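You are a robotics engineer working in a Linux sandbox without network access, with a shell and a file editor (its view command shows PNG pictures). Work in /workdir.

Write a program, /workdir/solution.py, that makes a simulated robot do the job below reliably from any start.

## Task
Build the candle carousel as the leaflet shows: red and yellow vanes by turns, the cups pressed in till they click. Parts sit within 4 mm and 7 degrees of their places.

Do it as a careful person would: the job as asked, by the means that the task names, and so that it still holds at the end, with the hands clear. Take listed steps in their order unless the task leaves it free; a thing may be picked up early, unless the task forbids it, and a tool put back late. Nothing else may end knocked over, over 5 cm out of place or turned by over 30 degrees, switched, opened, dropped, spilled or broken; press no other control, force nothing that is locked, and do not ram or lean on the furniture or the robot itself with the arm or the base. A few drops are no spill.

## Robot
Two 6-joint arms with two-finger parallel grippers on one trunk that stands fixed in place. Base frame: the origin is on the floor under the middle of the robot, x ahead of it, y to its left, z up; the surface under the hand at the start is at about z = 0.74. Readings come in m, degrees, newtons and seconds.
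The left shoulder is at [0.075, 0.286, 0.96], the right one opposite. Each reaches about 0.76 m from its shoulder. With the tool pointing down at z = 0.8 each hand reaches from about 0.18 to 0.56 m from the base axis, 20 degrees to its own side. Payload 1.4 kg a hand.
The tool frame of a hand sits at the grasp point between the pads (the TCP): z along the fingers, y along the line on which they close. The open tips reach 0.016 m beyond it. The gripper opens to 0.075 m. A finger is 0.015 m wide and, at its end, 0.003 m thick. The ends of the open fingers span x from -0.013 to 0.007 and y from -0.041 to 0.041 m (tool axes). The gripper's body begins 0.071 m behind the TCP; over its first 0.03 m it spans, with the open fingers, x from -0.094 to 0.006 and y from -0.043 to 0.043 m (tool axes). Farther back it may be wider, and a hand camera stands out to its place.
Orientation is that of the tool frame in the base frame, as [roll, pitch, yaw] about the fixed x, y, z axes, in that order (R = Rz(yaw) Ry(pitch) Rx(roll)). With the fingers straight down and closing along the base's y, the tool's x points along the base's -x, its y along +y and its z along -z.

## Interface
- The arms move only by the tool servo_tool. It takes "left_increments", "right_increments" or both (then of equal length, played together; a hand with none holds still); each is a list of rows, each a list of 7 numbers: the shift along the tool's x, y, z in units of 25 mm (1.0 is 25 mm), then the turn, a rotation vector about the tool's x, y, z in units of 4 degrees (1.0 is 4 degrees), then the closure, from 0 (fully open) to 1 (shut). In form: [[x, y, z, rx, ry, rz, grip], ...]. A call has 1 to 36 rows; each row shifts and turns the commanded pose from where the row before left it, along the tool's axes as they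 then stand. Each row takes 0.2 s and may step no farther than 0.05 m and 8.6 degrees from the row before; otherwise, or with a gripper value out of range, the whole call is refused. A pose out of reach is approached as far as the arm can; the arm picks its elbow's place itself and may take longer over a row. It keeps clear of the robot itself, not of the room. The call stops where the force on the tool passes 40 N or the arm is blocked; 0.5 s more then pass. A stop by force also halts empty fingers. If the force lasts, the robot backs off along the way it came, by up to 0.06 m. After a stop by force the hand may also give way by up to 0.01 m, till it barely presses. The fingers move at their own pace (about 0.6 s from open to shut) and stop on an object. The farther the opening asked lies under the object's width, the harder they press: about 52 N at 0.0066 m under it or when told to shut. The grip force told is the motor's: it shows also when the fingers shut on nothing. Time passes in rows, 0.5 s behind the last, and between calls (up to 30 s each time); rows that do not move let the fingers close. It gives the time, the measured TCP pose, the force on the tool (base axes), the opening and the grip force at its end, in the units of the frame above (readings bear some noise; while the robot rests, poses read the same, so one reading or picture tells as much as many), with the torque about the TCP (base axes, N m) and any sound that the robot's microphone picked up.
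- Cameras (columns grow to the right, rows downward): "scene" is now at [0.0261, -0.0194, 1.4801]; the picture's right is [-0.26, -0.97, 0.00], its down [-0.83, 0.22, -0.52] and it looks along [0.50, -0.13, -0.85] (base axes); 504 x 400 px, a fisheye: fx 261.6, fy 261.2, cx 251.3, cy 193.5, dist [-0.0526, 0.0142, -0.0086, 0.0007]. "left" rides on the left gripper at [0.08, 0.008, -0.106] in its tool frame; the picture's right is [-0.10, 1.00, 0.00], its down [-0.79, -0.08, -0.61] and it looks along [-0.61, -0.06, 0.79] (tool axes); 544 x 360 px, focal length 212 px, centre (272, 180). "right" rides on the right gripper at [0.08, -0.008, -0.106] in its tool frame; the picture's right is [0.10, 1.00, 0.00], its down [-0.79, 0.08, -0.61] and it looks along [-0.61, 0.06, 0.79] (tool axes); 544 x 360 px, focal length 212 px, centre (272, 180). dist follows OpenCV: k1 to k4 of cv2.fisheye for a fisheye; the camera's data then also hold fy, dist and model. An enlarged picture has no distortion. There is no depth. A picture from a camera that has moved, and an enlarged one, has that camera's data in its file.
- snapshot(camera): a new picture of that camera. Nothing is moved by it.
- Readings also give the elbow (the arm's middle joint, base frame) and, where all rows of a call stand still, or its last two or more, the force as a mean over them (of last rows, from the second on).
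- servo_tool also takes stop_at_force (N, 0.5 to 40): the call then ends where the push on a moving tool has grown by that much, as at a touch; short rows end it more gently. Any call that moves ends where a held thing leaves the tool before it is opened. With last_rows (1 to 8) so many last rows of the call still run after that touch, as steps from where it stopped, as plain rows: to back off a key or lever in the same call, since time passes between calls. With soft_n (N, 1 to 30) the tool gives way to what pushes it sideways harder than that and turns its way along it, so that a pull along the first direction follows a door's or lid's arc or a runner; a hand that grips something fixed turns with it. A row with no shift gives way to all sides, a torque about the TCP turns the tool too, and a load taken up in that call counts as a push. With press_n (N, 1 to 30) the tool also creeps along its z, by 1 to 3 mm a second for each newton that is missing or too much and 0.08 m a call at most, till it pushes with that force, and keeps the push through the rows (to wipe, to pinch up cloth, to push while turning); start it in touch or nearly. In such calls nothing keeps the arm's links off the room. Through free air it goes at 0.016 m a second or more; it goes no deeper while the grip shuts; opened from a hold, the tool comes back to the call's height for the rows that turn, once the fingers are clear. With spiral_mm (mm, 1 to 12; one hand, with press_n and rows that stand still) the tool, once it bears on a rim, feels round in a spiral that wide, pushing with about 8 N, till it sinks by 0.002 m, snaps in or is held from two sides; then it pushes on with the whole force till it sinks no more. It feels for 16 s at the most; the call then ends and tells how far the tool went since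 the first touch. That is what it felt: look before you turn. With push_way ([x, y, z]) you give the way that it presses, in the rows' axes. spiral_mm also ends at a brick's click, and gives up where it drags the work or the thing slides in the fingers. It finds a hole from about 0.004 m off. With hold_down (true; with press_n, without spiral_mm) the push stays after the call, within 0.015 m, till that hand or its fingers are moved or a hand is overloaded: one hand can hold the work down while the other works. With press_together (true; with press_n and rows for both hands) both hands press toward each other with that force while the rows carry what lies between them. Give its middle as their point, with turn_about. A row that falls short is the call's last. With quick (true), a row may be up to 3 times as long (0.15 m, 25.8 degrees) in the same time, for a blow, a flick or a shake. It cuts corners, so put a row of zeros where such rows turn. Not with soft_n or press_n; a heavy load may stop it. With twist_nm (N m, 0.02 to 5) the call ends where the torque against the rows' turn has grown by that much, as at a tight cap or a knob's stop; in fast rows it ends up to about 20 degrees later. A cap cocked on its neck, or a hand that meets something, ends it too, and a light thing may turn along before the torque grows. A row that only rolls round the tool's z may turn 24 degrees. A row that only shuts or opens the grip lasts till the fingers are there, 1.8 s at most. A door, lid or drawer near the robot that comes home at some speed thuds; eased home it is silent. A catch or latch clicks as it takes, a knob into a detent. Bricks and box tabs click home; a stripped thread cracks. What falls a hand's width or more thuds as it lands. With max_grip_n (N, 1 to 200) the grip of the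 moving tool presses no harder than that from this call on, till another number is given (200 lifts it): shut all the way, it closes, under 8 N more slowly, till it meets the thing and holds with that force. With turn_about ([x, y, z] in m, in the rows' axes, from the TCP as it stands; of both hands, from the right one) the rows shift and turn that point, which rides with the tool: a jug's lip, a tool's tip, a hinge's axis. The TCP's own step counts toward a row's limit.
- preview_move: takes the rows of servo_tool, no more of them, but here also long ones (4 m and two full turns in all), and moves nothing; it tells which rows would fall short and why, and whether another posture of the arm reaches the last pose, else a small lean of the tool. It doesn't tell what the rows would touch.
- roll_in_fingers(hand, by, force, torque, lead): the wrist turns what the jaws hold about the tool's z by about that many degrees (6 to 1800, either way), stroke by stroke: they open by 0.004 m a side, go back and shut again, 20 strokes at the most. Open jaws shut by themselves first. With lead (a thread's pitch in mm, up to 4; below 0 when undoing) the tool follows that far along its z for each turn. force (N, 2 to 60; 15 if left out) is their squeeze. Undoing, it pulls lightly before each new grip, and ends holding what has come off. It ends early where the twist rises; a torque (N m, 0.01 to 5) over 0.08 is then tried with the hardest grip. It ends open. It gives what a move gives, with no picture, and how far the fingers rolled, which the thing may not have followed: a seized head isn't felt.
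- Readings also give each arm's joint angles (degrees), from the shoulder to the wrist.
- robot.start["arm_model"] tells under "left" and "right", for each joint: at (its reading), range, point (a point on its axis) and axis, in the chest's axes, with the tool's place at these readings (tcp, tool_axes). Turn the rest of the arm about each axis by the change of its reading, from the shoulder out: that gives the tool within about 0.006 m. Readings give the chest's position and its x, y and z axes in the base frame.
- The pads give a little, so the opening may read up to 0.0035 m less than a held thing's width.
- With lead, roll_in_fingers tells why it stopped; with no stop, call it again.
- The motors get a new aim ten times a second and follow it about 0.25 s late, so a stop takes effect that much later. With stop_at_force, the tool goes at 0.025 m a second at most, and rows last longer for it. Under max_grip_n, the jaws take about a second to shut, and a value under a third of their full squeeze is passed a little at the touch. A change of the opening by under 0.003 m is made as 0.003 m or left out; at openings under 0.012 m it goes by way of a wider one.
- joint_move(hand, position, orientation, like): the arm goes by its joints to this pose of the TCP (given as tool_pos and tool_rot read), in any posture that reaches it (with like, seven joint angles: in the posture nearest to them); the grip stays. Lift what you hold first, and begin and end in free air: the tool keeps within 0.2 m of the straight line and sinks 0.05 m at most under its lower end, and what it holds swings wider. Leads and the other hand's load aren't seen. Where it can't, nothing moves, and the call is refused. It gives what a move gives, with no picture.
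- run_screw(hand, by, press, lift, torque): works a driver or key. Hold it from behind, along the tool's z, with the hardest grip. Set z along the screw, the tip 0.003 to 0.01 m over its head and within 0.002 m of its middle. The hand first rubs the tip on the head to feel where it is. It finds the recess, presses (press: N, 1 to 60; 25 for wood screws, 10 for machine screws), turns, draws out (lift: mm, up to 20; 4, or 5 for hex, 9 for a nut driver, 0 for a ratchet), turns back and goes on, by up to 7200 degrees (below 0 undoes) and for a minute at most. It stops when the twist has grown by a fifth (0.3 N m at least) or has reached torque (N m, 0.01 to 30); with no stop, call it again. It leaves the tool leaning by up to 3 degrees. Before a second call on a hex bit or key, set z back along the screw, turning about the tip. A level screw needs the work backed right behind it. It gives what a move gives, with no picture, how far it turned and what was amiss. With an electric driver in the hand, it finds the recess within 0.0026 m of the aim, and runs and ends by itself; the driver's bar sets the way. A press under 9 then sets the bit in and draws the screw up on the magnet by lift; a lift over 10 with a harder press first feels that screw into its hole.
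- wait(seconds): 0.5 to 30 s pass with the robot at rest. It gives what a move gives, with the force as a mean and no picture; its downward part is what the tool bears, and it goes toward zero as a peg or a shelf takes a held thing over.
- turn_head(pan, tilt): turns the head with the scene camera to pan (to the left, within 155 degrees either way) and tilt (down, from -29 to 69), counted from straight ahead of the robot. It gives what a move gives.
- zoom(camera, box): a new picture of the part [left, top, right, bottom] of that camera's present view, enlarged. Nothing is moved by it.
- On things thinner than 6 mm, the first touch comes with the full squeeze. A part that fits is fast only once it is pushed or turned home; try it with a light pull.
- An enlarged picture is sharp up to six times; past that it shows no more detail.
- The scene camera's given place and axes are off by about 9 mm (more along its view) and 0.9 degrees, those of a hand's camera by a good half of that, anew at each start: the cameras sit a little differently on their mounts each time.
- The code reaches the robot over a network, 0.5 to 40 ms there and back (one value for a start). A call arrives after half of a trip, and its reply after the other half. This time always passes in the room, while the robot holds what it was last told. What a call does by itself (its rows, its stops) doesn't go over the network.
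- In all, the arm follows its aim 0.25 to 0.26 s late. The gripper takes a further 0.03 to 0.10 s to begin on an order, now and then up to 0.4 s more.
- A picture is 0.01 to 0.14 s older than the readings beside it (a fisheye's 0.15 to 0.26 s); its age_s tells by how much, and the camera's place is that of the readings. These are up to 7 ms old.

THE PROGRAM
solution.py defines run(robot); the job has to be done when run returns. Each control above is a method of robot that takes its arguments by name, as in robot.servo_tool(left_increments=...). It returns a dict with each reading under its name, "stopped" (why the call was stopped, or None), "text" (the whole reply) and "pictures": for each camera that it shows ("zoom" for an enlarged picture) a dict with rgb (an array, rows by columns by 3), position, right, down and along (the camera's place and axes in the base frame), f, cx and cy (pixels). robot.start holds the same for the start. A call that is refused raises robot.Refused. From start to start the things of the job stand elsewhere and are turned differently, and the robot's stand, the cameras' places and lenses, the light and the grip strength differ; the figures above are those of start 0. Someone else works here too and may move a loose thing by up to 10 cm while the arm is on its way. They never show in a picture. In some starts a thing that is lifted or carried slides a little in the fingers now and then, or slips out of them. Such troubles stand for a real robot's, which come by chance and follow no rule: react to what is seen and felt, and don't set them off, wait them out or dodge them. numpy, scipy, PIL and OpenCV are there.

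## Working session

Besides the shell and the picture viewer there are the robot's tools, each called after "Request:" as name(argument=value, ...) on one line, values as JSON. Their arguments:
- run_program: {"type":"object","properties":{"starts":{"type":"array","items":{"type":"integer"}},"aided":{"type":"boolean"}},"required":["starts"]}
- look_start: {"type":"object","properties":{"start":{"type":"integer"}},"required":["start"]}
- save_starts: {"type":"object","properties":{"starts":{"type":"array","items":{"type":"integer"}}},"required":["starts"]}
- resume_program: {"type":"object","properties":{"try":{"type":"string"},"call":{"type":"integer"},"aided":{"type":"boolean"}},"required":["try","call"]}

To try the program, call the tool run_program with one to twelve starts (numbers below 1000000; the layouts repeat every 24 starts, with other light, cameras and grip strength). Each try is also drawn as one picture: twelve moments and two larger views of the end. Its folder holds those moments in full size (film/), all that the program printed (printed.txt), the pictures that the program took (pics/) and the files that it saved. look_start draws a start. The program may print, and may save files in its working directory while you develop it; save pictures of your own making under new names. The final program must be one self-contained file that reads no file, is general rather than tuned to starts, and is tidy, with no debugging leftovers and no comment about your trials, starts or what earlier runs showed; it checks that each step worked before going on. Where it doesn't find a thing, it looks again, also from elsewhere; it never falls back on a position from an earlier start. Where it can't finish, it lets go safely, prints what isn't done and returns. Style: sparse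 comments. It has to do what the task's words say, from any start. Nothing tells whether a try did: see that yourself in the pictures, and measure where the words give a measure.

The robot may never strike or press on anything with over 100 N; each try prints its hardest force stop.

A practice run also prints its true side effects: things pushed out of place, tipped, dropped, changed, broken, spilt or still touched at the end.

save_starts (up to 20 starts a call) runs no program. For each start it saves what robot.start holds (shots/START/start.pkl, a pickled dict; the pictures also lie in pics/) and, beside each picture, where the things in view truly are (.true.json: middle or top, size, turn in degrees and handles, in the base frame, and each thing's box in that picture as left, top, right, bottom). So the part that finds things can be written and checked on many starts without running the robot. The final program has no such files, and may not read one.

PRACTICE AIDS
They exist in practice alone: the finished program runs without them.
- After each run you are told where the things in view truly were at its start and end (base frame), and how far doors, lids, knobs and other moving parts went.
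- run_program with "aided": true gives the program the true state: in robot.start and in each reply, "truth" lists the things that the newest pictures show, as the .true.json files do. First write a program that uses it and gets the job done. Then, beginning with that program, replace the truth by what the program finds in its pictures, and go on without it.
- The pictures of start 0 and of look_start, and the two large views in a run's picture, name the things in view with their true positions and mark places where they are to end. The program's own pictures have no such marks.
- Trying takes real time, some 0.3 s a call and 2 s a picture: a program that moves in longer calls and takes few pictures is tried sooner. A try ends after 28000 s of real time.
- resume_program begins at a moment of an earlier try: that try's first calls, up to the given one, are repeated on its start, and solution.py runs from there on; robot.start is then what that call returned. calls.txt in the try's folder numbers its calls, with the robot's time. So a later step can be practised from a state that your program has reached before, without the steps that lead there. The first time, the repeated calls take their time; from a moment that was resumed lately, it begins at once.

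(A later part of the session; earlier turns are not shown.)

```bash
cd /workdir; cat src/j_grips.py
```

```text
# ---------------------------------------------------------------- ways to hold a part

BACK, HOVER = 0.055, 0.02
SPARES = (0.016, 0.009)
CRANK_COST, HANDOVER_COST, STOP_COST = 0.35, 0.7, 0.5
TIP = np.array([0, 0, 0.01])
# Where the fingertips push the carousel round: mm from its axis, mm over the part's foot, degrees behind the part.
LEVERS = {"vane": [(73, 15, 30), (93, 15, 28)], "pumpkin": [(48, 30, 48)]}
# Ways to turn a lying vane: the point that is pushed and the one it turns about, heights of the fingertips in mm,
# the sense (1 where the fingers come against an overhang, not up a slope) and a cost.
SLEWS = [((8, 0, 20), (80, 0, 27), (10, 14, 18), 1, 0.0), ((85, 0, 27), (3, 0, 8), (10, 14), 1, 0.3),
         ((6, 0, 20), (80, 0, 27), (9, 12.5), -1, 0.6)]


def pinch(point, closing, pointing, depth):
    """The part's pose in the tool frame when the pads meet it at the point, `depth` mm beyond the TCP."""
    R = np.array([cross(closing, pointing), closing, pointing]).T
    return inv(frame((np.array(point) - depth * np.array(pointing)) * MM, R))


def fan(first, second, degrees):
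    return [np.cos(a) * np.array(first) + np.sin(a) * np.array(second) for a in np.radians(degrees)]


def round_pinches(spots):
    return [(pinch((0, 0, z), (0, side, 0), way, depth), 2 * r, cost + 0.02 * depth)
            for z, r, cost in spots for way in fan(-UP, (1, 0, 0), range(0, 181, 10)) for side in (1, -1) for depth in (2, 9)]


def vane_pinches():
    x, y, z = LEAF[:3, :3].T
    on_leaf, circuit = (lambda *p: apply(LEAF, np.array(p) * MM) / MM), range(0, 360, 10)
    across, in_stem = (0, 1, 0), fan((1, 0, 0), UP, circuit)
    spots = [((4, 0, 24), across, in_stem, 4.8, (6, 11), 0.0), ((14, 0, 24), across, in_stem, 4.8, (6, 11), 0.0),
             ((8, 0, 27), across, in_stem, 4.8, (11,), 0.3),
             ((15, 0, 22.5), UP, fan((1, 0, 0), across, circuit), 16.7, (11, 12.5), 0.5),
             (on_leaf(28, 0, 0), z, fan(x, y, circuit), 1.5, (3, 10), 0.0),
             (on_leaf(46, 0, 0), z, fan(x, y, circuit), 1.5, (3, 10), 0.1),
             (on_leaf(64, 0, 0), z, fan(x, y, circuit), 1.5, (3,), 0.3)]
    return [(pinch(point, side * np.array(closing), way, depth), width, cost + 0.02 * depth)
            for point, closing, ways, width, depths, cost in spots for way in ways for side in (1, -1) for depth in depths]


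def touches_pads_alone(shape, hold, width):
    P, (balls, radii) = apply(hold, shape.skin(0.0025)), hand_balls(0.0, "left")
    palm = slice(2 * len(FINGER_BALLS), None)
    ajar = fingers(min(width + SPARES[1], FULL_OPENING), True)
    return (fingers(width, True).distance(P).min() > -0.2 * MM
            and (shape.distance(apply(inv(hold), balls[palm])) - radii[palm]).min() > 0.012
            and ajar.distance(P + np.array([0, 0.008, 0.016, 0.03])[:, None, None] * UP).min() > 0.0025)


class Grips:
    """Ways to hold a kind of part; `spins` are the turns about its axis that make no difference to them."""

    def __init__(self, kind, pinches):
        self.holds, self.widths, self.costs = (np.array(x) for x in zip(*pinches))
        self.spins = turns(2, np.arange(0, 360, 360 if kind.family == "vane" else 10))


@functools.lru_cache(None)
def grips_of(kind):
    spots = {"turntable": [(50, 10.4, 0), (72, 10.4, 0), (120, 10.2, 0.4)], "pumpkin": [(27, 16.3, 0)],
             "cup": [(28, 12, 0), (13.6, 19, 0.6)], "candle": [(62, 8, 0), (42, 8, 0.1), (20, 8, 0.3)],
             "hub": [(28, 10.9, 0), (11, 29, 0.2)]}.get(kind.name)
    pinches = [(hold, width * MM, cost) for hold, width, cost in (round_pinches(spots) if spots else vane_pinches())]
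    return Grips(kind, [p for p in pinches if touches_pads_alone(kind.shape, *p[:2])])


class Stance:
    """An arm's tool pose with a part held as `hold`; `opening` is how wide the fingers go to take it or let go,
    and `crank` how far the carousel has to be turned first."""

    def __init__(self, cost, arm, tool, hold, width, opening, grip=None, target=None):
        self.cost, self.arm, self.tool, self.hold, self.width, self.opening = cost, arm, tool, hold, width, opening
        self.grip, self.target, self.crank = grip, target, 0


def like_failures(arm, tools):
    """How many of the poses at which this arm had trouble each tool pose resembles."""
    return sum((np.linalg.norm(tools[:, :3, 3] - T[:3, 3], axis=1) < 0.02)
               & (np.linalg.norm(tools[:, :3, :3] - T[:3, :3], axis=(1, 2)) < 0.45) for T in arm.failures)


def stance_costs(arm, tools, widths, rise, skip, flare, spares=SPARES):
    """What it costs to come to each tool pose along the fingers, and to go up from it by `rise`; and the opening."""
    ways = np.stack([tools, tools @ shift(z=-0.4 * BACK), tools @ shift(z=-BACK), tools, shift(z=0.5 * rise) @ tools,
                     shift(z=rise) @ tools, shift(z=-0.004) @ tools])
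    q = arm.model.joints_for(ways)
    room = arm.model.room(q).min(0)
    costs, openings = np.full(len(tools), np.inf), np.zeros(len(tools))
    for n, spare in enumerate(spares):
        live = np.nonzero((room > 3) & (costs > 0.9))[0]
        wide, clear = np.minimum(widths + spare, FULL_OPENING), np.full(len(tools), FAR)
        for k in range(6):
            if len(live):
                found = arm.clearance(q[k, live], (wide if k < 3 else widths)[live], None, skip[k > 2], False, flare)
                clear[live] = np.minimum(clear[live], found)
                live = live[found > 0.5 * MM]
        cost = 0.004 / (clear[live] + 2 * MM) + 5 / room[live] + 0.4 * n
        better = live[cost < costs[live]]
        costs[live], openings[better] = np.minimum(costs[live], cost), wide[better]
    return costs + 0.5 * like_failures(arm, tools), openings


def best_per_grip(arm, tools, grips, judge, most=900):
    """Of the tool poses given for each grip, the cheapest: (grip, which pose, cost, opening)."""
    room = arm.model.room(arm.model.joints_for(tools))
    rank = np.argsort(np.argsort(-room, axis=1), axis=1)
    i, j = np.nonzero(room > 3)
    order = np.argsort(rank[i, j] % 3 * 100 + rank[i, j], kind="stable")[:most]
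    i, j = i[order], j[order]
    if not len(i):
        return []
    costs, openings = judge(tools[i, j], grips.widths[i], j)
    found = {i[k]: (i[k], j[k], costs[k] + grips.costs[i[k]], openings[k]) for k in np.argsort(-costs) if np.isfinite(costs[k])}
    return sorted(found.values(), key=lambda f: f[2])


ASKEW = np.array([shift(z=0.008) @ turn((np.cos(a), 0, np.sin(a)), degrees) @ shift(z=-0.008)
                  for degrees in (11, 22) for a in np.arange(8) * np.pi / 4])


def takes(arm, thing, grips):
    """Stances that take the thing; a vane that lies loose may be met askew, since the fingers turn it square."""
    rise = 0.03
    square = thing.pose @ grips.spins @ np.linalg.inv(grips.holds)[:, None]
    found = [Stance(cost, arm, square[i, j], inv(square[i, j]) @ thing.pose, grips.widths[i], opening, i, thing)
             for i, j, cost, opening in best_per_grip(
                 arm, square, grips, lambda tools, widths, _: stance_costs(arm, tools, widths, rise, [[thing]] * 2, 0.015))]
    if thing.kind.family == "vane" and not thing.holder and not any(s.cost < 1.2 for s in found):
        def judge(tools, widths, j):
            costs, openings = stance_costs(arm, tools, widths, rise, [[], [thing]], 0.015, (0.02, 0.028, 0.014))
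            return costs + 0.4 * (1 + j // 8), openings

        found += [Stance(cost, arm, square[i, 0] @ ASKEW[j], grips.holds[i], grips.widths[i], opening, i, thing)
                  for i, j, cost, opening in best_per_grip(arm, square @ ASKEW, grips, judge, 2000)]
    return found


def puts(arm, thing, grips, sockets):
    """Stances that fit the thing into one of the sockets; best where the hand's camera sees both peg and hole,
    and where the arm is stiff enough to press a cup in."""
    seats = np.array([s.pose() @ spin for s in sockets for spin in grips.spins])
    tools = seats @ np.linalg.inv(grips.holds)[:, None]

    def judge(tried, widths, j):
        costs, openings = stance_costs(arm, tried, widths, sockets[0].depth + HOVER, [[thing]] * 2, 0.05)
        rise = np.degrees(np.arcsin(unit((tried @ arm.mount)[:, :3, 3] - seats[j, :3, 3] - sockets[0].depth * UP)[:, 2]))
        if thing.name == "cup":
            bent = np.linalg.norm(arm.give(-20 * UP, arm.model.joints_for(tried), seats[j, :3, 3]), axis=-1)
            costs = costs + 0.4 * np.maximum(bent - 11, 0)
        return costs + 0.012 * np.maximum(np.abs(rise - 22) - 12, 0), openings

    return [Stance(cost, arm, tools[i, j], grips.holds[i], grips.widths[i], opening, i, sockets[j // len(grips.spins)])
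            for i, j, cost, opening in best_per_grip(arm, tools, grips, judge, 1500)]


@functools.lru_cache(None)
def meeting_places(arm):
    """Tool poses in the free room between the arms, at which this one is well within its limits."""
    random = np.random.default_rng(0)
    T = np.tile(np.eye(4), (60000, 1, 1))
    T[:, :3, :3] = Rotation.from_quat(random.normal(size=(len(T), 4))).as_matrix()
    T[:, :3, 3] = random.uniform([0.25, -0.18, 0.86], [0.48, 0.18, 1.14], (len(T), 3))
    T = T[arm.model.room(arm.model.joints_for(T)) > 14]
    return T[arm.model.room(arm.model.joints_for(T @ shift(z=-BACK))) > 6][:5000]


def hands_apart(giver, taker, across, widths):
    """The least gap between the hands while the taker, at `across` in the giver's frame, comes and the giver goes."""
    (mine, my_radii), (its, its_radii) = (hand_balls(np.array([w, w + SPARES[0]]), arm.hand)
                                          for arm, w in zip((giver, taker), widths))
    least = FAR
    for wide, back in ((0, 0), (1, 0), (1, 0.012), (1, 0.03), (1, BACK)):
        for a, b in ((mine[0], its[wide] - back * UP), (mine[wide] - back * UP, its[0])):
            least = min(least, (cdist(a, apply(across, b)) - my_radii[:, None] - its_radii).min())
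            if least < 0.004:
                return least
    return least


def meet(thing, given, taken):
    """The cheapest place to hand the thing over, from the grip of one stance to that of the other: a stance for each."""
    giver, taker, best = given.arm, taken.arm, None
    for spin in grips_of(thing.kind).spins[::3]:
        across = given.hold @ spin @ inv(taken.hold)
        apart = hands_apart(giver, taker, across, (given.width, taken.width))
        if apart < 0.004:
            continue
        places = meeting_places(giver)
        room = taker.model.room(taker.model.joints_for(places @ across))
        risk = 1.5 * (places[:, 2, 3] - 0.86) + 6 * np.maximum(0.34 - (places @ given.hold)[:, 0, 3], 0)
        picked = np.argsort(40 * risk - room)[:min(20, int((room > 8).sum()))]
        places, risk = places[picked], risk[picked]
        if not len(places):
            continue
        q = [arm.model.joints_for(np.stack([T, T @ shift(z=-BACK)])) for arm, T in ((giver, places), (taker, places @ across))]
        room = np.minimum(giver.model.room(q[0]), taker.model.room(q[1])).min(0)
        for k in np.nonzero(room > 6)[0]:
            clear = min(giver.clearance(q[0][:, k], given.width, (thing.shape, given.hold), [thing], False).min(),
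                        taker.clearance(q[1][:, k], taken.width, None, [thing], False).min())
            cost = 0.003 / apart + 0.004 / max(clear, MM) + 5 / room[k] + 0.5 * risk[k]
            if clear > 0.02 and (best is None or cost < best[0].cost):
                (mine, my_radii), (its, its_radii) = giver.balls(q[0][0, k], given.width), taker.balls(q[1][:, k], taken.width)
                a, b = my_radii > 0.0135, its_radii > 0.0135
                if ball_gaps(its[:, b], its_radii[b], mine[a], my_radii[a]).min() > 0.035:
                    best = [Stance(cost, s.arm, T, inv(T) @ places[k] @ given.hold, s.width, min(s.width + SPARES[0], FULL_OPENING))
                            for s, T in ((given, places[k]), (taken, places[k] @ across))]
                    break
    return best


class Stroke:
    """A turn of a thing about an upright axis, made by pushing with shut fingertips."""

    def __init__(self, thing, axis, degrees, way=None):
        self.thing, self.axis, self.degrees, self.sense, self.way = thing, axis, degrees, np.sign(degrees), way

    def turn(self, degrees):
        return frame(self.axis) @ turn("z", degrees) @ frame(-self.axis)

    def made(self, cell, degrees):
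        return cell.supposing(self.thing, self.turn(degrees) @ self.thing.pose)

    def spot(self, toward, behind, radius, z):
        a = np.radians(heading(toward - self.axis) - self.sense * behind)
        return np.array([self.axis[0] + radius * np.cos(a), self.axis[1] + radius * np.sin(a), z])

    def arc(self, tools, degrees):
        """The tool poses with their tips carried round the axis."""
        tips, tools = (tools @ frame(TIP))[..., :3, 3], tools.copy()
        tools[..., :3, 3] += apply(self.turn(degrees), tips) - tips
        return tools

    def play(self, cell, arm, tool, lever, degrees):
        """By how many degrees the fingers trail the lever once both have gone so far; None if they'd pass it."""
        balls, radii = hand_balls(0.0, arm.hand)
        tools = np.array([self.arc(tool, degrees + self.sense * a) for a in range(45)])
        with self.made(cell, degrees):
            gaps = (lever.shape.distance(carry(inv(lever.pose) @ tools, balls)) - radii).min(1)
        return self.sense * np.argmax(gaps < 0) if gaps.min() < -MM else None


def best_push(cell, stroke, spots, leans):
    """The stance from which shut fingers best make the stroke, or None; each spot to begin at is given with its lever."""
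    degrees, found = stroke.degrees, []
    stations = [(0, BACK), (0, 0.4 * BACK), *((a, 0) for a in np.linspace(0, degrees, 6)), (degrees, 0.4 * BACK), (degrees, BACK)]
    for arm in [arm for arm in cell.arms if spots and not arm.load]:
        facing, (balls, radii) = turn("z", heading(stroke.axis - arm.model.root[:3, 3])), hand_balls(0.0, arm.hand)
        firsts = np.vstack([frame(spot) @ facing @ leans @ frame(-TIP) for _, spot in spots])
        tools = np.array([stroke.arc(firsts, turned) @ shift(z=-back) for turned, back in stations])
        onward = unit(cross(UP, (tools[2:-2] @ frame(TIP))[..., :3, 3] - stroke.axis))
        q = arm.model.joints_for(tools)
        room = np.where((carry(firsts, balls)[..., 2] - radii).min(1) > TABLE_Z + 3 * MM, arm.model.room(q).min(0), 0)
        costs = 5 / np.maximum(room, 1) + np.abs((onward * firsts[:, :3, 2]).sum(-1)).mean(0) + 0.5 * like_failures(arm, firsts)
        live = np.array([i for i in np.argsort(costs) if room[i] > 5][:2 * len(leans)], int)
        clear = np.full(len(costs), FAR)
        for k, (turned, _) in enumerate(stations):
            if len(live):
                with stroke.made(cell, turned):
                    clear[live] = np.minimum(clear[live], arm.clearance(q[k, live], 0.0, mate=False, flare=0.04))
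                live = live[clear[live] > 3 * MM]
        found += [(costs[i] + 0.006 / clear[i], arm, firsts[i], spots[i // len(leans)][0]) for i in live]
    for cost, arm, tool, lever in sorted(found, key=lambda f: f[0])[:20]:
        plays = [stroke.play(cell, arm, tool, lever, turned) for turned in (0, degrees / 2, degrees)]
        if None not in plays:
            return Stance(cost, arm, tool, None, 0.0, 0.0, target=(stroke, plays[-1]))
    return None


@functools.lru_cache(None)
def some_leans(count, steepest, rolls_rarity):
    return np.array([leaning(yaw, lean, 130 * roll ** rolls_rarity)
                     for yaw, lean, roll in np.random.default_rng(0).uniform([-45, 0, -1], [45, steepest, 1], (count, 3))])


def best_crank(cell, degrees):
    """A stance that turns the carousel by that much, by a vane or a pumpkin; or None."""
    stroke = Stroke(cell.named("turntable", "set")[0], cell.base.pose[:3, 3], degrees)
    return best_push(cell, stroke, [(lever, stroke.spot(lever.pose[:3, 3], behind, radius * MM, lever.pose[2, 3] + height * MM))
                                    for lever in cell.named("vane", "set") or cell.named("pumpkin", "set")
                                    for radius, height, behind in LEVERS[lever.kind.family]], some_leans(60, 60, 3))


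def best_slew(cell, thing):
    """A stance that turns a vane on the table so that it is easier to take, or None."""
    def awkwardness(stroke, degrees):
        with stroke.made(cell, degrees):
            return min([s.cost for arm in cell.arms for s in takes(arm, thing, grips_of(thing.kind))] + [5])

    skin, found, now = apply(thing.pose, thing.shape.skin(0.008)), [], awkwardness(Stroke(thing, UP, 0), 0)
    for way, degrees in itertools.product(SLEWS, (50, 80, 110, 140)):
        (end, pivot), (heights, sense, extra) = apply(thing.pose, np.array(way[:2]) * MM), way[2:]
        stroke = Stroke(thing, pivot, -degrees * sense * np.sign(thing.pose[2, 1]), way)
        P = np.array([apply(stroke.turn(a), skin) for a in np.linspace(0, stroke.degrees, 12)])
        room = np.min([t.shape.distance(apply(inv(t.pose), P)).min(-1) for t in cell.things if t is not thing], 0)
        if room.min() > min(room[0] - 0.002, 0.01) and P[..., 0].min() > 0.3 and np.abs(P[..., 1]).max() < 0.59:
            spots = [(thing, stroke.spot(end, behind, np.hypot(*(end - pivot)[:2]), TABLE_Z + height * MM))
                     for behind in (14, 22, 30, 38) for height in heights]
            stance = best_push(cell, stroke, spots, some_leans(700, 68, 1))
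            after = np.mean([awkwardness(stroke, share * stroke.degrees) for share in (0.8, 1)]) if stance else now
            note("slew?", end, stroke.degrees, stance and stance.cost, now, after)  #D
            after += extra + 0.8 * cell.misses[way]
            if after < now - 0.3:
                found.append((after + 0.3 * stance.cost + degrees / 500, stance))
    return min(found, key=lambda f: f[0])[1] if found else None


def ends_of(cell, arm, thing, grips, sockets, cranks):
    """For each grip the cheapest stance that fits the thing, with the carousel as it stands or turned."""
    found = puts(arm, thing, grips, sockets)
    for degrees in cranks:
        with cell.turned(degrees):
            for stance in puts(arm, thing, grips, sockets):
                stance.cost, stance.crank = stance.cost + CRANK_COST + abs(degrees) / 500, degrees
                found.append(stance)
    return {s.grip: s for s in sorted(found, key=lambda s: -s.cost)}


def free_spots(cell, thing):
    """A few places on the table, apart from each other, with the most room around them."""
    P = np.array([(x, y, TABLE_Z + 0.015) for x in np.arange(0.34, 0.55, 0.02) for y in np.arange(-0.44, 0.45, 0.02)])
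    room = np.min([t.shape.distance(apply(inv(t.pose), P)) for t in cell.things if t is not thing], 0)
    worth, spots = np.minimum(room, thing.shape.radius + 0.05) - 0.06 * np.abs(P[:, 1]), []
    for i in np.argsort(-worth):
        if room[i] > thing.shape.radius + 0.005 and all(np.linalg.norm(P[i] - spot) > 0.14 for spot in spots):
            spots.append(P[i])
    return spots[:4]


def resting_poses(cell, thing):
    poses = []
    for spot, (roll, pitch) in itertools.product(free_spots(cell, thing), thing.kind.rests):
        for yaw in range(0, 360, 360 if roll in (0, 180) else 40):
            pose = frame(spot) @ turn("z", yaw) @ turn("y", pitch) @ turn("x", roll) @ frame(-thing.shape.centre)
            poses.append(lay(cell, thing.shape, pose, spot + UP))
    return poses


def low_stop(cell, arm):
    """A stance with the load and the hand as low over a free spot as they can be."""
    tools = np.array([frame(spot + height * UP) @ leaning(heading(spot - arm.model.root[:3, 3]), lean)
                      for height in np.arange(0.005, 0.2, 0.005) for spot in free_spots(cell, arm.load) for lean in (10, 30, 50)])
    for tool in tools[arm.model.room(arm.model.joints_for(tools)) > 5] if len(tools) else []:
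        if arm.clearance(arm.model.joints_for(tool), arm.width, arm.carried(), mate=False)[0] > 0.001:
            return Stance(0.0, arm, tool, arm.hold, arm.width, arm.width + SPARES[0])
    raise Trouble(f"there is no room to lay the {arm.load.name} down")


def held_grip(arm):
    return Grips(arm.load.kind, [(arm.hold, arm.width, 0.0)])


class Route:
    """From a stance that takes a part to one that fits it, by way of a `meeting` of the hands or a `stop` on the table."""

    def __init__(self, cost=np.inf, start=None, end=None, meeting=None, stop=None):
        self.cost, self.start, self.end, self.meeting, self.stop = cost, start, end, meeting, stop


def by_handover(cell, starts, ends, best):
    if min(s.cost for s in starts) + HANDOVER_COST + 1 > best.cost:
        return best
    pairs = sorted(((s.cost + e.cost + HANDOVER_COST, s, e) for s in starts for e in ends(cell.other(s.arm)).values()),
                   key=lambda p: p[0])
    if len(pairs) > 21:
        pairs = pairs[:20] + [pairs[i] for i in np.unique(np.geomspace(20, len(pairs) - 1, 250).astype(int))]
    for cost, start, end in pairs:
        if cost + 0.55 < best.cost:
            meeting = meet(start.target, start, end)
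            if meeting and cost + meeting[0].cost < best.cost:
                best = Route(cost + meeting[0].cost, start, end, meeting=meeting)
    return best


def by_table(cell, starts, ends, best):
    """Lays the part down where it can be taken better; failing that, anywhere."""
    if min(s.cost for s in starts) + STOP_COST + 2 > best.cost:
        return best
    thing = min(starts, key=lambda s: s.cost).target
    for pose in resting_poses(cell, thing):
        with cell.supposing(thing, pose):
            there = {arm: takes(arm, thing, grips_of(thing.kind)) for arm in cell.arms}
            onward = min([s.cost + ends(arm)[s.grip].cost for arm in cell.arms for s in there[arm] if s.grip in ends(arm)]
                         + [20 + cell.random.random()])
            stops = {(s.arm, s.grip): s for arm in cell.arms
                     for s in reversed(takes(arm, thing, held_grip(arm)) if arm.load is thing else there[arm])}
        for start in starts:
            stop = stops.get((start.arm, start.grip)) if start.target is thing else None
            if stop and start.cost + stop.cost + STOP_COST + onward < best.cost:
                best = Route(start.cost + stop.cost + STOP_COST + onward, start, stop=stop)
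    return best


def best_route(cell, things, sockets):
    """The cheapest way to bring one of the things to a socket."""
    thing, grips, cranks = things[0], grips_of(things[0].kind), []
    if sockets and thing.kind.family in LEVERS:
        senses = [sense for sense in (1, -1) if best_crank(cell, 30 * sense)]
        most = {1: 360, 2: 260}.get(len(sockets), 160) // max(len(senses), 1)
        cranks = [sense * degrees for sense in senses for degrees in range(20, most + 1, 20)]

    @functools.lru_cache(None)
    def ends(arm, as_held=False):
        return ends_of(cell, arm, thing, held_grip(arm) if as_held else grips, sockets, cranks) if sockets else {}

    starts = [Stance(0.0, arm, arm.pose(), arm.hold, arm.width, None, 0, thing) for arm in cell.arms if arm.load is thing]
    starts = starts or [s for t in things for arm in cell.arms for s in takes(arm, t, grips)]
    best = Route()
    for start in sorted(starts, key=lambda s: s.cost):
        end = start.cost + 0.3 < best.cost and ends(start.arm, start.arm.load is thing).get(start.grip)
        if end and start.cost + end.cost < best.cost:
            best = Route(start.cost + end.cost, start, end)
    return by_table(cell, starts, ends, by_handover(cell, starts, ends, best)) if starts else best
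```

```bash
cd /workdir; cat src/k_moves.py src/l_job.py
```

```text
# ---------------------------------------------------------------- taking, handing over, fitting

@contextlib.contextmanager
def attempt(*stances):
    """Remembers stances at which there was trouble, so that others are tried next."""
    try:
        yield
    except Trouble:
        for stance in stances:
            stance.arm.failures.append(stance.tool)
        raise


def go(cell, arm, T):
    """Takes the hand to the pose, with the other one out of the way."""
    cell.park(cell.other(arm))
    arm.travel(arm.model.joints_for(T))


def come_to(arm, tool):
    """From BACK before the pose, puts the open fingers round the part."""
    arm.reach(tool @ shift(z=-0.042), (2, 1.5, 4), tool[:3, :3], 3)
    arm.glide(tool, 0.016)
    arm.reach(tool, (1.2, 1.2, 1.5), tool[:3, :3], 4)
    note("at grasp", gap(tool, arm.pose()) * MD)  #D


def close_on(stance, thing):
    arm = stance.arm
    arm.set_opening(0, max_grip_n=45 if thing.name == "cup" else 25)
    note("closed", thing.name, arm.opening / MM, stance.width / MM, arm.squeeze)  #D
    if arm.opening < stance.width - 0.007:
        raise Trouble(f"the fingers missed the {thing.name}")
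    arm.load, arm.hold, arm.width = thing, stance.hold, stance.width
    thing.state, thing.parent, thing.socket, thing.holder = "held", None, None, None


def let_go(arm, opening):
    arm.load = None
    arm.set_opening(opening)
    arm.glide(arm.pose() @ shift(z=-BACK), 0.02)


def has_moved(thing, planned):
    moved = gap(thing.pose @ frame(thing.shape.centre), planned @ frame(thing.shape.centre))
    return np.linalg.norm(moved[:3]) > 0.012 or np.linalg.norm(moved[3:]) > np.radians(8)


def take(cell, stance):
    arm, thing = stance.arm, stance.target
    arm.asked, planned = stance.opening, thing.pose
    go(cell, arm, stance.tool @ shift(z=-BACK))
    look_closer(cell, arm, thing)
    if thing.kind.family != "vane":
        thing.pose = frame(thing.pose[:3, 3], swing(planned[:3, 2], thing.pose[:3, 2]) @ planned[:3, :3])
    if has_moved(thing, planned):
        return
    tool = thing.pose @ inv(planned) @ stance.tool
    come_to(arm, tool)
    lying = inv(tool) @ thing.pose
    close_on(stance, thing)
    arm.glide(shift(z=0.03) @ arm.pose(), 0.012)
    look_at_load(cell, arm, lying)


def hand_over(cell, giving, taking):
    giver, taker, thing = giving.arm, taking.arm, giving.arm.load
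    go(cell, giver, giving.tool)
    taker.asked = taking.opening
    taker.travel(taker.model.joints_for(thing.pose @ inv(taking.hold) @ shift(z=-BACK)))
    if observe(cell, [taker, giver], {thing: spread(2.5, 3)}, whole_of(thing))[0] < 0.35:
        raise Trouble(f"the {thing.name} isn't where it should be in the fingers")
    come_to(taker, thing.pose @ inv(taking.hold))
    close_on(taking, thing)
    let_go(giver, giving.opening)
    cell.park(giver)
    look_at_load(cell, taker)


def lay_down(cell, stance):
    arm, thing = stance.arm, stance.arm.load

    def over_table(height):
        lowest = apply(stance.tool @ arm.hold, thing.shape.skin(0.004))[:, 2].min()
        return shift(z=max(TABLE_Z - lowest, 0) + height) @ stance.tool

    go(cell, arm, over_table(0.03))
    look_at_load(cell, arm)
    arm.glide(over_table(0.004), 0.015)
    arm.step(over_table(-0.001), force=np.zeros(3))
    thing.state, thing.look = "loose", None
    let_go(arm, stance.opening)
    cell.forget(thing)
    review(cell)


def push_round(arm, tool, stroke, play):
    come_to(arm, tool)
    way = np.linspace(0, stroke.degrees + play, int(abs(stroke.degrees + play) / 6) + 2)
    stops = [arm.pose()] + [stroke.arc(tool, a) for a in way[1:]]
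    why = arm.follow([arm.leg(b, TIP, a) for a, b in zip(stops, stops[1:])])
    stroke.thing.pose = stroke.turn(stroke.degrees) @ stroke.thing.pose
    arm.cell.settle([stroke.thing])
    if why or arm.push() > 8:
        raise Trouble(f"the {stroke.thing.name} doesn't turn")
    arm.step(stroke.arc(tool, stroke.degrees))
    arm.glide(arm.pose() @ shift(z=-BACK))


def crank(cell, degrees):
    """Pushes the carousel round, as far toward that as one stroke goes."""
    for most in (80, 60, 40, 30):
        stance = best_crank(cell, np.clip(degrees, -most, most))
        if stance:
            break
    else:
        raise Trouble("the carousel can't be turned")
    note("CRANK", degrees, stance.target[0].degrees, stance.target[1], stance.arm.hand, stance.cost, stance.tool[:3, 3], angle(stance.tool[:3, 2], -UP))  #D
    with attempt(stance):
        stance.arm.asked = 0.0
        go(cell, stance.arm, stance.tool @ shift(z=-BACK))
        push_round(stance.arm, stance.tool, *stance.target)
    review(cell)


def slew(cell, stance):
    """Pushes one end of a lying vane round."""
    arm, (stroke, play) = stance.arm, stance.target
    thing, planned = stroke.thing, stroke.thing.pose
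    arm.asked = 0.03
    go(cell, arm, stance.tool @ shift(z=-BACK))
    look_closer(cell, arm, thing)
    if has_moved(thing, planned):
        return
    moved = shift(*(thing.middle() - apply(planned, thing.shape.centre))[:2])
    arm.asked, stroke.axis = 0.0, apply(moved, stroke.axis)
    cell.misses[stroke.way] += 1
    try:
        push_round(arm, moved @ stance.tool, stroke, play)
    finally:
        cell.forget(thing)
    review(cell)
    if any(np.linalg.norm(gap(t.pose, planned)[:3]) < 0.025 and angle(t.pose[:3, 0], planned[:3, 0]) < 25
           for t in cell.named(thing.name, "loose")):
        raise Trouble(f"the {thing.name} doesn't turn")
    cell.misses[stroke.way] -= 1


def above(arm, socket, height):
    """The tool pose at which the load is so high above its seat."""
    seat, part = socket.pose() @ shift(z=height), arm.load.pose
    if arm.load.kind.family != "vane":
        seat = frame(seat[:3, 3], swing(part[:3, 2], seat[:3, 2]) @ part[:3, :3])
    return seat @ inv(arm.hold)


def sight_socket(cell, arm, lookout, socket, looseness=1.0, height=1.5):
    thing, parent = arm.load, socket.parent
    focus = np.vstack([whole_of(thing), apply(socket.pose(), box_around([0, 0, socket.depth], [0.05, 0.05, 0.02]))])
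    scores = observe(cell, [arm, lookout], {parent: standing(parent, height), thing: in_fingers(arm, looseness)}, focus)
    note("misfit", *socket.misfit(thing))  #D
    if min(scores) < 0.3:
        raise Trouble(f"the {(thing if scores[0] > scores[1] else parent).name} doesn't show where it should")


def line_up(arm, socket, gap_mm, tolerance):
    """Brings the load's foot so far over the socket's rim."""
    seated = arm.model.joints_for(above(arm, socket, 0))
    if arm.model.room(seated) < 1 or arm.clearance(seated, arm.width, mate=False)[0] < -MM:
        raise Trouble(f"the {arm.load.name} can't be fitted as it is held")
    done = arm.reach(above(arm, socket, socket.depth + gap_mm * MM), (tolerance, tolerance, 1.5), point=arm.hold[:3, 3])
    note("over", done, *socket.misfit(arm.load))  #D


def enter(arm, socket):
    """Lowers the load's foot past the rim; if it stays on the rim, rubs it round lightly. Tells whether it went in."""
    foot, rim = arm.hold[:3, 3], socket.depth / MM

    def inside():
        return socket.misfit(arm.load)[1] < rim - 3.5

    for sunk in (2, 5, 7):
        if not inside():
            arm.step(above(arm, socket, (rim - sunk) * MM), foot, np.zeros(3))
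            note("enter", *socket.misfit(arm.load), "F", arm.force)  #D
    for radius in (0.9, 1.8):
        if not inside():
            middle = above(arm, socket, (socket.misfit(arm.load)[1] - 0.5) * MM)
            stops = [arm.pose()] + [shift(*xy) @ middle for xy in circle(0, 0, radius * MM, 5)[[0, 2, 4, 1, 3]]] + [middle]
            arm.follow([arm.leg(b, foot, a) for a, b in zip(stops, stops[1:])], -2 * UP)
            note("rubbed", *socket.misfit(arm.load), "F", arm.force)  #D
    return inside()


def lower(arm, socket):
    for left in np.arange(0, socket.misfit(arm.load)[1] - 1, 20)[::-1]:
        arm.step(above(arm, socket, left * MM), arm.hold[:3, 3], np.zeros(3), 14)
    note("down", *socket.misfit(arm.load), "F", arm.force)  #D


def press_in(cell, arm, socket):
    """Pushes a cup harder and harder till it clicks."""
    lower(arm, socket)
    rest, clicks = arm.q + arm.sag, cell.clicks
    for force in (9, 15, 21, 27, 35):
        why = arm.play([rest + arm.give(-force * UP)], 0.016)
        note("bear", force, *socket.misfit(arm.load), "F", arm.force)  #D
        if why or cell.clicks > clicks:
            break
    arm.play([rest], 0.025)
    arm.ease()
    note("rest", *socket.misfit(arm.load), "F", arm.force)  #D
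    if cell.clicks == clicks and socket.misfit(arm.load)[1] < 5:
        raise Trouble("the cup doesn't click")
    return cell.clicks > clicks


def slide_home(cell, arm, lookout, socket):
    """Lowers the load to its seat and sees that it hasn't slid in the fingers instead; tells whether it is home."""
    for _ in range(3):
        lower(arm, socket)
        rest = arm.q + arm.sag
        for force in (3, 6, 10):
            why = arm.play([rest + arm.give(-force * UP)], 0.012)
            note("bear", force, *socket.misfit(arm.load), "F", arm.force)  #D
            if why or socket.misfit(arm.load)[1] < 1:
                break
        arm.ease()
        sight_socket(cell, arm, lookout, socket, 0.6, 0.15)
        beside, high, _ = socket.misfit(arm.load)
        if not 3.3 < high < socket.depth / MM - 3.5:
            return high < 3.5 and beside < 8
    return False


def fit(cell, stance):
    arm, socket, thing = stance.arm, stance.target, stance.arm.load
    go(cell, arm, shift(z=socket.depth + HOVER) @ stance.tool)
    line_up(arm, socket, 14, 2)
    lookout = post_lookout(cell, arm, socket.rim(), [thing, socket.parent])
    sight_socket(cell, arm, lookout, socket)
    for aside in (0, 0, 1.6, -1.6, 3, -3):
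        aimed = Socket(socket.parent, socket.seat @ shift(y=aside * MM), socket.depth)
        line_up(arm, aimed, 6, 1.2)
        sight_socket(cell, arm, lookout, aimed, 0.5, 0.8)
        line_up(arm, aimed, 2, 0.6)
        if enter(arm, aimed) and (press_in(cell, arm, aimed) if thing.name == "cup" else slide_home(cell, arm, lookout, aimed)):
            break
        arm.ease()
        arm.glide(shift(z=socket.depth + 0.007 - socket.misfit(thing)[1] * MM) @ arm.pose(), 0.012)
    else:
        raise Trouble(f"the {thing.name} doesn't go into its place")
    socket.receive(thing)
    let_go(arm, stance.opening)
    if thing.name != "cup":
        see_it_stays(cell, [arm, lookout], thing, socket)


def see_it_stays(cell, viewers, thing, socket):
    scores = observe(cell, viewers, {socket.parent: standing(socket.parent, 0.3), thing: spread(2, 3)}, whole_of(thing))
    beside, high, turned = socket.misfit(thing)
    note("final", beside, high, turned, scores, true_of(thing.name, thing.middle()))  #D
    if scores[1] > 0.55 and (beside > 8 or high > 5 or turned > 14):
        thing.state, thing.parent, thing.socket, thing.look = "loose", None, None, None
        raise Trouble(f"the {thing.name} doesn't sit right")
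    socket.receive(thing)


# ---------------------------------------------------------------- the job

PATIENCE, AWKWARD = 20, 2.1


class Impasse(Trouble):
    """A trouble that trying again is unlikely to mend."""


def advance(cell, kind):
    """Does the next thing toward fitting a part of that kind."""
    if not cell.named(kind.name, "held") + cell.named(kind.name, "loose"):
        look_around(cell, kind)
    things = cell.named(kind.name, "held") or cell.named(kind.name, "loose")
    if not things:
        raise Impasse(f"no {kind.name} is to be seen")
    route = best_route(cell, things, free_sockets(cell, kind))
    if kind.family == "vane" and (not route.start or route.start.cost > AWKWARD):
        for thing in things:
            stance = thing.state == "loose" and not thing.holder and best_slew(cell, thing)
            if stance:
                note("SLEW", thing.middle(), heading(thing.pose[:, 0]), stance.arm.hand, stance.cost, stance.target[0].degrees, stance.target[1], route.start and route.start.cost)  #D
                with attempt(stance):
                    return slew(cell, stance)
    if not route.start:
        raise Impasse(f"there is no way to bring the {kind.name} to its place")
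    start, end = route.start, route.end or route.stop  #D
    note("ROUTE", kind.name, route.cost, things[0].state, start.arm.hand, start.cost, inv(start.hold)[:3, 3] / MM, "meet" if route.meeting else "stop" if route.stop else "", end.arm.hand, end.cost, end.crank, "lean", angle(start.tool[:3, 2], -UP), angle(end.tool[:3, 2], -UP))  #D
    if route.end and route.end.crank:
        crank(cell, route.end.crank)
    elif things[0].state == "loose":
        with attempt(route.start):
            take(cell, route.start)
    elif route.meeting:
        with attempt(*route.meeting):
            hand_over(cell, *route.meeting)
    elif route.stop:
        with attempt(route.stop):
            lay_down(cell, route.stop)
    else:
        with attempt(route.end):
            fit(cell, route.end)
        review(cell)


def recover(cell):
    """Backs the hands off, finds out what they still hold, and looks at the table afresh."""
    for arm in sorted(cell.arms, key=lambda arm: arm.load is not None):
        with contextlib.suppress(Trouble):
            if arm.load and arm.opening < arm.width - 0.007:
                cell.forget(arm.load)
                arm.load = None
            if not arm.load and arm.asked < arm.opening - 0.001:
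                arm.set_opening(arm.opening + SPARES[1])
            arm.retreat()
        if arm.load:
            try:
                look_at_load(cell, arm)
            except Trouble:
                cell.forget(arm.load)
                arm.load = None
                arm.set_opening(arm.opening + SPARES[1])
    review(cell)


def undone(cell):
    kinds = KINDS.values()
    kinds = [kind for kind in kinds if kind.family not in SKIP]  #D
    return [kind for kind in kinds if len(cell.named(kind.name, "set")) < kind.count]


def empty_hands(cell):
    """Lays down whatever is still held."""
    for arm in cell.arms:
        for _ in range(2):
            with contextlib.suppress(Trouble):
                arm.retreat()
                if arm.load:
                    lay_down(cell, best_route(cell, [arm.load], []).stop or low_stop(cell, arm))


def persist(step, cell):
    for chances_left in (2, 1, 0):
        try:
            return step(cell)
        except Trouble as trouble:
            note("TROUBLE again", trouble)  #D
            if not chances_left:
                raise


def build(cell):
    """Fits the parts in the leaflet's order; a kind that makes no headway for long is left out."""
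    effort = collections.Counter()
    while True:
        tasks = {kind: (kind, len(cell.named(kind.name, "set"))) for kind in KINDS.values()}
        kinds = [t.kind for t in cell.named("", "held")] or [k for k in undone(cell) if effort[tasks[k]] < PATIENCE]
        if not kinds or effort[tasks[kinds[0]]] > PATIENCE:
            return
        task = tasks[kinds[0]]
        effort[task] += 1
        try:
            checkpoint(cell)  #D
            if effort[task] > PATIENCE:
                empty_hands(cell)
            else:
                advance(cell, kinds[0])
        except Trouble as trouble:
            print(trouble)
            note("TROUBLE", trouble)  #D
            if isinstance(trouble, Impasse):
                effort[task] = min(effort[task] + 4, PATIENCE)
            persist(recover, cell)


def finish(cell):
    empty_hands(cell)
    for arm in cell.arms:
        with contextlib.suppress(Trouble):
            cell.park(arm)


def get_ready(cell):
    review(cell)
    for arm in cell.arms:
        calibrate(cell, arm)


def run(robot):
    cell = Cell(robot)
    try:
        persist(get_ready, cell)
        build(cell)
    except Trouble as trouble:
        print(trouble)
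    finish(cell)
    missing = [f"{kind.count - len(cell.named(kind.name, 'set'))} x {kind.name}" for kind in undone(cell)]
    print("Not fitted: " + ", ".join(missing) if missing else "The carousel is built.")
```

```bash
cd /workdir; cat dev/ed.py dev/build.py dev/rec.py dev/x_main.py dev/x_draw.py dev/world.py dev/lg.sh dev/show.py; ls dev | tr '\n' ' '; ls -d runs/* 2>/dev/null | tail -5; ls | head -30
```

```text
def sub(f,a,b,n=1):
    import glob
    f=glob.glob('/workdir/src/%s_*.py'%f)[0] if len(f)==1 else f
    s=open(f).read(); assert a in s,(f,a); open(f,'w').write(s.replace(a,b) if n==0 else s.replace(a,b,n))
def block(f,start,end,new):
    """replace from `start` up to (not including) `end`; end=None: to the file's end"""
    import glob
    f=glob.glob('/workdir/src/%s_*.py'%f)[0] if len(f)==1 else f
    s=open(f).read(); i=s.index(start); j=len(s) if end is None else s.index(end,i+1); open(f,'w').write(s[:i]+new+s[j:])
import sys,glob
s=''.join(open(f).read() for f in sorted(glob.glob('/workdir/src/*.py')))
for f in sys.argv[1:]: s+='\n\n'+open(f).read()
open('/workdir/solution.py','w').write(s); compile(s,'solution.py','exec'); print(s.count('\n'),'lines')
import pickle, time, os, copy
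np.set_printoptions(precision=1,suppress=True,linewidth=190,floatmode='fixed')
MD=np.array([1000]*3+[57.3]*3)
T0=time.time(); LOG=[]; SHOTS=[]; TAP=[]
def fmt(x):
    if isinstance(x,(float,np.floating)): return '%.2f'%x
    if isinstance(x,np.ndarray): return '['+' '.join(('%.2f' if np.abs(x).max()<1.001 else '%.1f')%v for v in x.ravel())+']'
    return str(x)
def note(*a,shot=None):
    t=TAP[0] if TAP else None
    s='%s %s '%(t.n if t else '', '%.0f/%.0f'%(t.last['time_s'],time.time()-T0) if t else '')+' '.join(fmt(x) for x in a)
    if shot and t:
        for k,p in enumerate({id(x.picture):x.picture for x in shot}.values()):
            im=np.clip(p.rgb,0,255).astype(np.uint8)
            for x in shot:
                if x.picture is p and len(x.points):
                    x.pull(1.0); u=x.picture.project(apply(x.relative(),x.points))
                    for v,q in zip(u,x.support): cv2.circle(im,tuple(np.round(v*16).astype(int).tolist()),10,(0,255,0) if q>0.3 else (0,80,255),-1,cv2.LINE_AA,4)
            if p.size[0]>p.size[1]*1.4: im=im[::-1,::-1]
            cv2.imwrite('o%04d_%d.jpg'%(t.n,k),im[...,::-1])
    if t: open('log.txt','a').write(s+'\n')
    else: print(s)
class Tap:
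    """records replies"""
    def __init__(s,robot,keep=False): s.r=robot; s.start=robot.start; s.Refused=robot.Refused; s.P=[]; s.L=[]; s.truth=robot.start.get('truth'); s.last=robot.start; s.n=0; s.keep=keep; TAP[:]=[s]
    def __getattr__(s,name):
        def f(**kw):
            r=getattr(s.r,name)(**kw); s.n+=1
            if r.get('truth'): s.truth=r['truth']
            if 'left_tool_pos' in r: s.last=r
            st={k:v for k,v in s.last.items() if k not in('pictures','arm_model','truth')}
            if s.keep:
                for c,p in (r.get('pictures') or {}).items(): s.P.append((kw.get('camera',c),p,st,r.get('truth')))
            s.L.append((name,kw,st,r.get('text'),s.n,r.get('truth')))
            odd=[l for l in (r.get('text') or '').split('\n') if l and not l.startswith(('time_s','left_','right_','chest','head pan','left joints allow','right joints allow','stops so far'))]
            if odd and name not in('zoom','snapshot'): note('TEXT',name,' | '.join(odd))
            return r
        return f
    def save(s,**more): pickle.dump(dict(P=s.P,L=s.L,start=s.start,**more),open('data.pkl','wb'))
def shapes(): return [BASE,LEAFLET]+list(BOARDS)+[k.shape for k in KINDS.values()]
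class _P(pickle.Pickler):
    def persistent_id(s,o):
        if isinstance(o,Tap): return ('tap',)
        if isinstance(o,Kind): return ('kind',o.name)
        if isinstance(o,Shape):
            k=[i for i,x in enumerate(shapes()) if x is o]
            return ('shape',k[0]) if k else ('none',)
        if isinstance(o,Sight): return ('none',)
        if isinstance(o,type) and globals().get(o.__name__) is o and o.__name__!='Rotation': return ('class',o.__name__)
class _U(pickle.Unpickler):
    def persistent_load(s,p): return {'tap':lambda:TAP[0] if TAP else None,'kind':lambda:KINDS[p[1]],'shape':lambda:shapes()[p[1]],'none':lambda:None,'class':lambda:globals()[p[1]]}[p[0]]()
def checkpoint(cell,label=""):
    if not TAP: return
    cell.call("wait",seconds=.5); cell.reply={k:v for k,v in cell.reply.items() if k!="pictures"}
    n=TAP[0].n; _P(open('ck%04d.pkl'%n,'wb')).dump((n,cell)); note('CHECKPOINT',n,label)
def restore(path):
    n,cell=_U(open(path,'rb')).load()
    if TAP: TAP[0].n=n
    return cell
def resumed(robot):
    """the checkpoint whose time and readings match robot.start"""
    import glob,json
    if robot.start.get('time_s',0)<1: return None
    for f in open('/workdir/dev/resume.txt').read().split():
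        f=glob.glob('/workdir/runs/%s*/ck%04d.pkl'%(f.split(':')[0],int(f.split(':')[1])))[0]; c=restore(f)
        if all(np.abs(np.array(c.reply[h+'_tool_pos'])-robot.start[h+'_tool_pos']).max()<.001 for h in HANDS) and abs(c.reply['time_s']-robot.start['time_s'])<35: return c
    raise Exception('no checkpoint')
def true_of(name,near):
    t=min([x for x in TAP[0].truth or [] if name.split()[-1] in x['name']],key=lambda x:np.linalg.norm(np.array(x['centre'])-near),default=None)
    return t and (t['centre'],t['tilt'],t['yaw'],t['foot_top_z'])
def keep(what,*things):
    if not TAP: return
    saved=[(p,p.rgb) for t in things for p in (t if isinstance(t,list) else [t]) if isinstance(p,Picture)]; c=things[0]; rep=c.reply; c.reply={k:v for k,v in rep.items() if k!='pictures'}
    for p,rgb in saved: p.rgb=rgb.astype(np.float16)
    _P(open('k%04d_%s.pkl'%(TAP[0].n,what),'wb')).dump(things); c.reply=rep
    for p,rgb in saved: p.rgb=rgb
def kept(path):
    things=_U(open(path,'rb')).load()
    for t in things:
        for p in (t if isinstance(t,list) else [t]):
            if isinstance(p,Picture): p.rgb=p.rgb.astype(np.float32)
    return things
SKIP=()
def run(robot):
    global SKIP
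    robot=Tap(robot); c=resumed(robot); t0=time.process_time()
    SKIP=open('/workdir/dev/skip.txt').read().split()
    try:
        if not c:
            c=Cell(robot); persist(get_ready,c)
        build(c); finish(c)
        print({k:len(c.named(k,'set')) for k in KINDS},'cpu %d'%(time.process_time()-t0))
    finally: robot.save()
def truth_near(name,near):
    return min([x for x in TAP[0].truth or [] if name in x['name']],key=lambda x:np.linalg.norm(np.array(x['centre'])-near),default=None)
def state(c,arm,t):
    c.robot.snapshot(camera=arm.hand)
    v=truth_near('vane',t.middle()); r=min([x for x in TAP[0].truth if x['size'][0]>.11 and x['size'][1]>.11 and 'carousel' not in x['name'] and 'leaflet' not in x['name']],key=lambda x:np.linalg.norm(np.array(x['centre'])-t.middle()),default=None)
    return v,r
def cone(arm,start,pivot,heights,deg,turns_):
    stops=[arm.pose()]
    for i,h in enumerate(heights):
        a=2*np.pi*turns_*i/len(heights); amp=deg*(i<len(heights)-1)
        stops.append(shift(z=h)@frame(pivot)@turn((np.cos(a),np.sin(a),0.6*np.cos(2*a)),amp)@frame(-pivot)@start)
    arm.follow([arm.leg(b,np.zeros(3),a) for a,b in zip(stops,stops[1:])],np.zeros(3))
def run(robot):
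    robot=Tap(robot)
    try:
        c=Cell(robot); persist(get_ready,c); rnd=np.random.default_rng(int(c.base.pose[0,3]*1e4))
        for k,t in enumerate([t for t in c.named('vane','loose') if t.holder][:4]):
            ss=sorted([s for a in c.arms for s in takes(a,t,grips_of(t.kind))],key=lambda s:s.cost+(0.7*(s.width<.003) if k%2 else 0.7*(s.width>.003)))
            if not ss: continue
            s=ss[0]; arm=s.arm; planned=t.pose
            note('VANE',t.name,t.middle(),arm.hand,s.width/MM,inv(s.hold)[:3,3]/MM,angle(s.tool[:3,2],-UP))
            try:
                arm.asked=s.opening; go(c,arm,s.tool@shift(z=-BACK)); look_closer(c,arm,t)
                come_to(arm,t.pose@inv(planned)@s.tool)
                for m in range(3):
                    axis=unit(rnd.normal(size=3)*[1,0,1]); off=rnd.normal(size=3)*[0,.001,0]
                    for method in 'ABCD':
                        look_closer(c,arm,t)
                        tool=t.pose@inv(planned)@s.tool@frame(off)@turn(axis,3.0)
                        arm.reach(tool,(1.2,1.2,1.5),tool[:3,:3],3)
                        v0,r0=state(c,arm,t); sag=arm.sag.copy()
                        arm.set_opening(0,max_grip_n=25); start=arm.pose(); f0=arm.force; pivot=apply(t.pose,[0,0,.007])
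                        if method in 'BD': arm.play([],max_grip_n=4)
                        sq=arm.squeeze
                        if method=='A': arm.glide(shift(z=.011)@start,.006)
                        elif method=='B':
                            for h in (.0055,.011): arm.step(shift(z=h)@start,force=np.zeros(3))
                        else: cone(arm,start,pivot,np.linspace(.002,.011,9),3,2)
                        c.call('wait',seconds=.5); f=arm.force; moved=gap(arm.pose(),start)*MD
                        v,r=state(c,arm,t)
                        note('TRIAL',method,axis,'sq %.1f'%sq,'F0',f0,'F',f,'tool',moved,'vane',(np.array(v['centre'])-v0['centre'])*1000,v0['tilt'],v['tilt'],'rack',*( ((np.array(r['centre'])-r0['centre'])*1000,r['tilt'],r['yaw']-r0['yaw']) if r and r0 else ()))
                        arm.sag=sag
                        arm.step(shift(z=.004)@start,force=np.zeros(3),limit=15); arm.step(start,force=np.zeros(3),limit=15)
                        arm.set_opening(s.opening,max_grip_n=25)
                arm.glide(arm.pose()@shift(z=-BACK))
            except Trouble as e:
                note('TROUBLE',e); arm.set_opening(s.opening,max_grip_n=25); recover(c)
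    finally: robot.save()
from replay import *
import time
load(globals(),'y')
def world(run):
    """offline cell with the survey done (cached)"""
    d=data(run); c=Cell(Replay(d)); review(c)
    for a in c.arms: a.q=np.array([62.0 * a.side, -12, 0, -20, 0, 0])
    return c
#!/bin/bash
# lg.sh run from to [pattern]
grep -v "stops so far: [0-9]*$" /workdir/runs/$1*/log.txt | awk -v a=$2 -v b=$3 '$1>=a && $1<=b' | grep "${4:-.}" | sed -E "s/ cam \[.*//; s/^([0-9]+) [0-9]+\/[0-9]+/\1/; s/'//g" | cut -c1-${W:-150}
import sys,glob
sys.path.insert(0,'/workdir/dev')
from mont import mont
run=glob.glob('/workdir/runs/%s*'%sys.argv[1])[0]; cols=int(sys.argv[2]); sc=float(sys.argv[3])
fs=[f for n in sys.argv[4:] for f in sorted(glob.glob('%s/o%04d_%s.jpg'%(run,int(n.split('_')[0]),n.split('_')[1] if '_' in n else '*')))]
mont(fs,'/tmp/m.png',cols,sc)
a_.py basic.py build.py calib.py campose.pkl close.py e1.py e2.py e_tmp.py ed.py fake.py fit_base.py fit_boards.py fit_close.py fit_finger.py fit_finger2.py fit_k.py fit_kin.py fit_lathes.py fit_vane.py fit_vane0.py fit_vane2.py hdr.py kin.py lg.sh mont.py picrobot.py plot.py rec.py replay.py show.py skip.txt src_023 src_026 stats.py t_bad.py t_block.py t_col.py t_dbg.py t_fake.py t_far.py t_find.py t_fs.py t_hub.py t_lag.py t_lag2.py t_lag3.py t_lift.py t_list.py t_look.py t_map.py t_obs.py t_obs2.py t_plan.py t_reach.py t_rest.py t_route.py t_seq.py t_slew.py t_slew2.py t_take.py t_takes.py t_tint.py t_why.py tools.py vane_par.pkl view_balls.py view_hand.py world.py x_cal.py x_close.py x_drag.py x_draw.py x_main.py x_one.py x_prev.py x_slew.py x_step.py x_survey.py runs/026_start19
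runs/027_start14
runs/027_start18
runs/027_start19
runs/027_start3
dev
pics
runs
shots
solution.py
src
start0
```

```bash
cd /workdir; cat dev/t_fake.py; cat dev/t_reach.py | head -60
```

```text
from fake import *
import world as W
W.SKIP=[a[1:] for a in sys.argv if a[0]=='-']; V='v' in sys.argv
def quiet(*a,**k):
    if V or a[0].isupper() and 'held' not in a[3:4]: note(*a)
W.note=quiet; W.true_of=lambda *a:None
_give=W.Arm.give; W.Arm.give=lambda s,f,*a:_give(s,f,*a) if a else np.zeros(6)
real_review=review
def offline(run):
    r=Fake(data(run)); c=Cell(r); real_review(c)
    W.review=lambda cell:[cell.park(a) for a in cell.arms]
    W.observe=lambda cell,viewers,known,focus:np.ones(len(known))
    W.look_closer=W.look_at_load=lambda *a:None
    def close(s,t): r.width[s.arm.hand]=s.width; close_on(s,t)
    def let(a,o): r.width[a.hand]=0; let_go(a,o)
    def down(cell,s):
        t=s.arm.load; note('LAY',t.name,s.tool[:3,3],angle((s.tool@s.hold)[:3,2],UP)); lay_down(cell,s); t.pose=lay(cell,t.shape,t.pose,t.middle()+UP); cell.things.append(t)
    def slew_(cell,s): t=s.target[0].thing; slew(cell,s); t in cell.things or cell.things.append(t)
    W.close_on,W.let_go,W.lay_down,W.slew=close,let,down,slew_
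    st=r.servo_tool
    def servo(**k):
        out=st(**k); out["text"]="heard: snap"; return out
    r.servo_tool=servo
    return r,c
W.PATIENCE=8
if __name__=='__main__':
  for run in [a for a in sys.argv[1:] if a[0]=='0']:
    r,c=offline(run); t0=time.time(); build(c); print(run,{k:len(c.named(k,'set')) for k in KINDS},r.calls,'calls',r.state['time_s'],'s; cpu',time.time()-t0)
from world import *
import world as W
c=restore(sorted(glob.glob('/workdir/runs/026_start12/ck*.pkl'))[5]); a=c.arms[1]; c.things=[]
print(a.model.limits.round(0).tolist(), [l.round(3).tolist() for l in a.model.links], a.model.tool[:3,3].round(3).tolist(), a.model.errors.round(1))
m=Linkage(pickle.load(open('/workdir/runs/026_start12/data.pkl','rb'))['start']['arm_model']['right'],np.eye(4)); print(m.limits.round(0).tolist())
sh,up,fo,dr=(v[2]+1j*v[0] for v in a.model.links); print('straight elbow',-np.degrees(np.angle(fo/up)))
for lim in (-68,-74,-78):
  a.model.limits[2,0]=lim
  for z in (.75,.767):
    print('elbow limit',lim,'z',z)
    for roll in (0,30,60,90,120,150,180):
        o=[]
        for lean in range(40,86,5):
            xs=np.arange(.66,.86,.002); T=np.array([shift(x,-.28,z)@leaning(0,lean,roll)@shift(z=-.012) for x in xs]); q=a.model.joints_for(T); ok=a.model.room(q)>2
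            if ok.any(): ok[ok]=a.clearance(q[ok],0.01,mate=False)>0
            o.append('%4d'%(xs[ok].max()*1000) if ok.any() else '   -')
        print('  roll %3d'%roll,' '.join(o))
```

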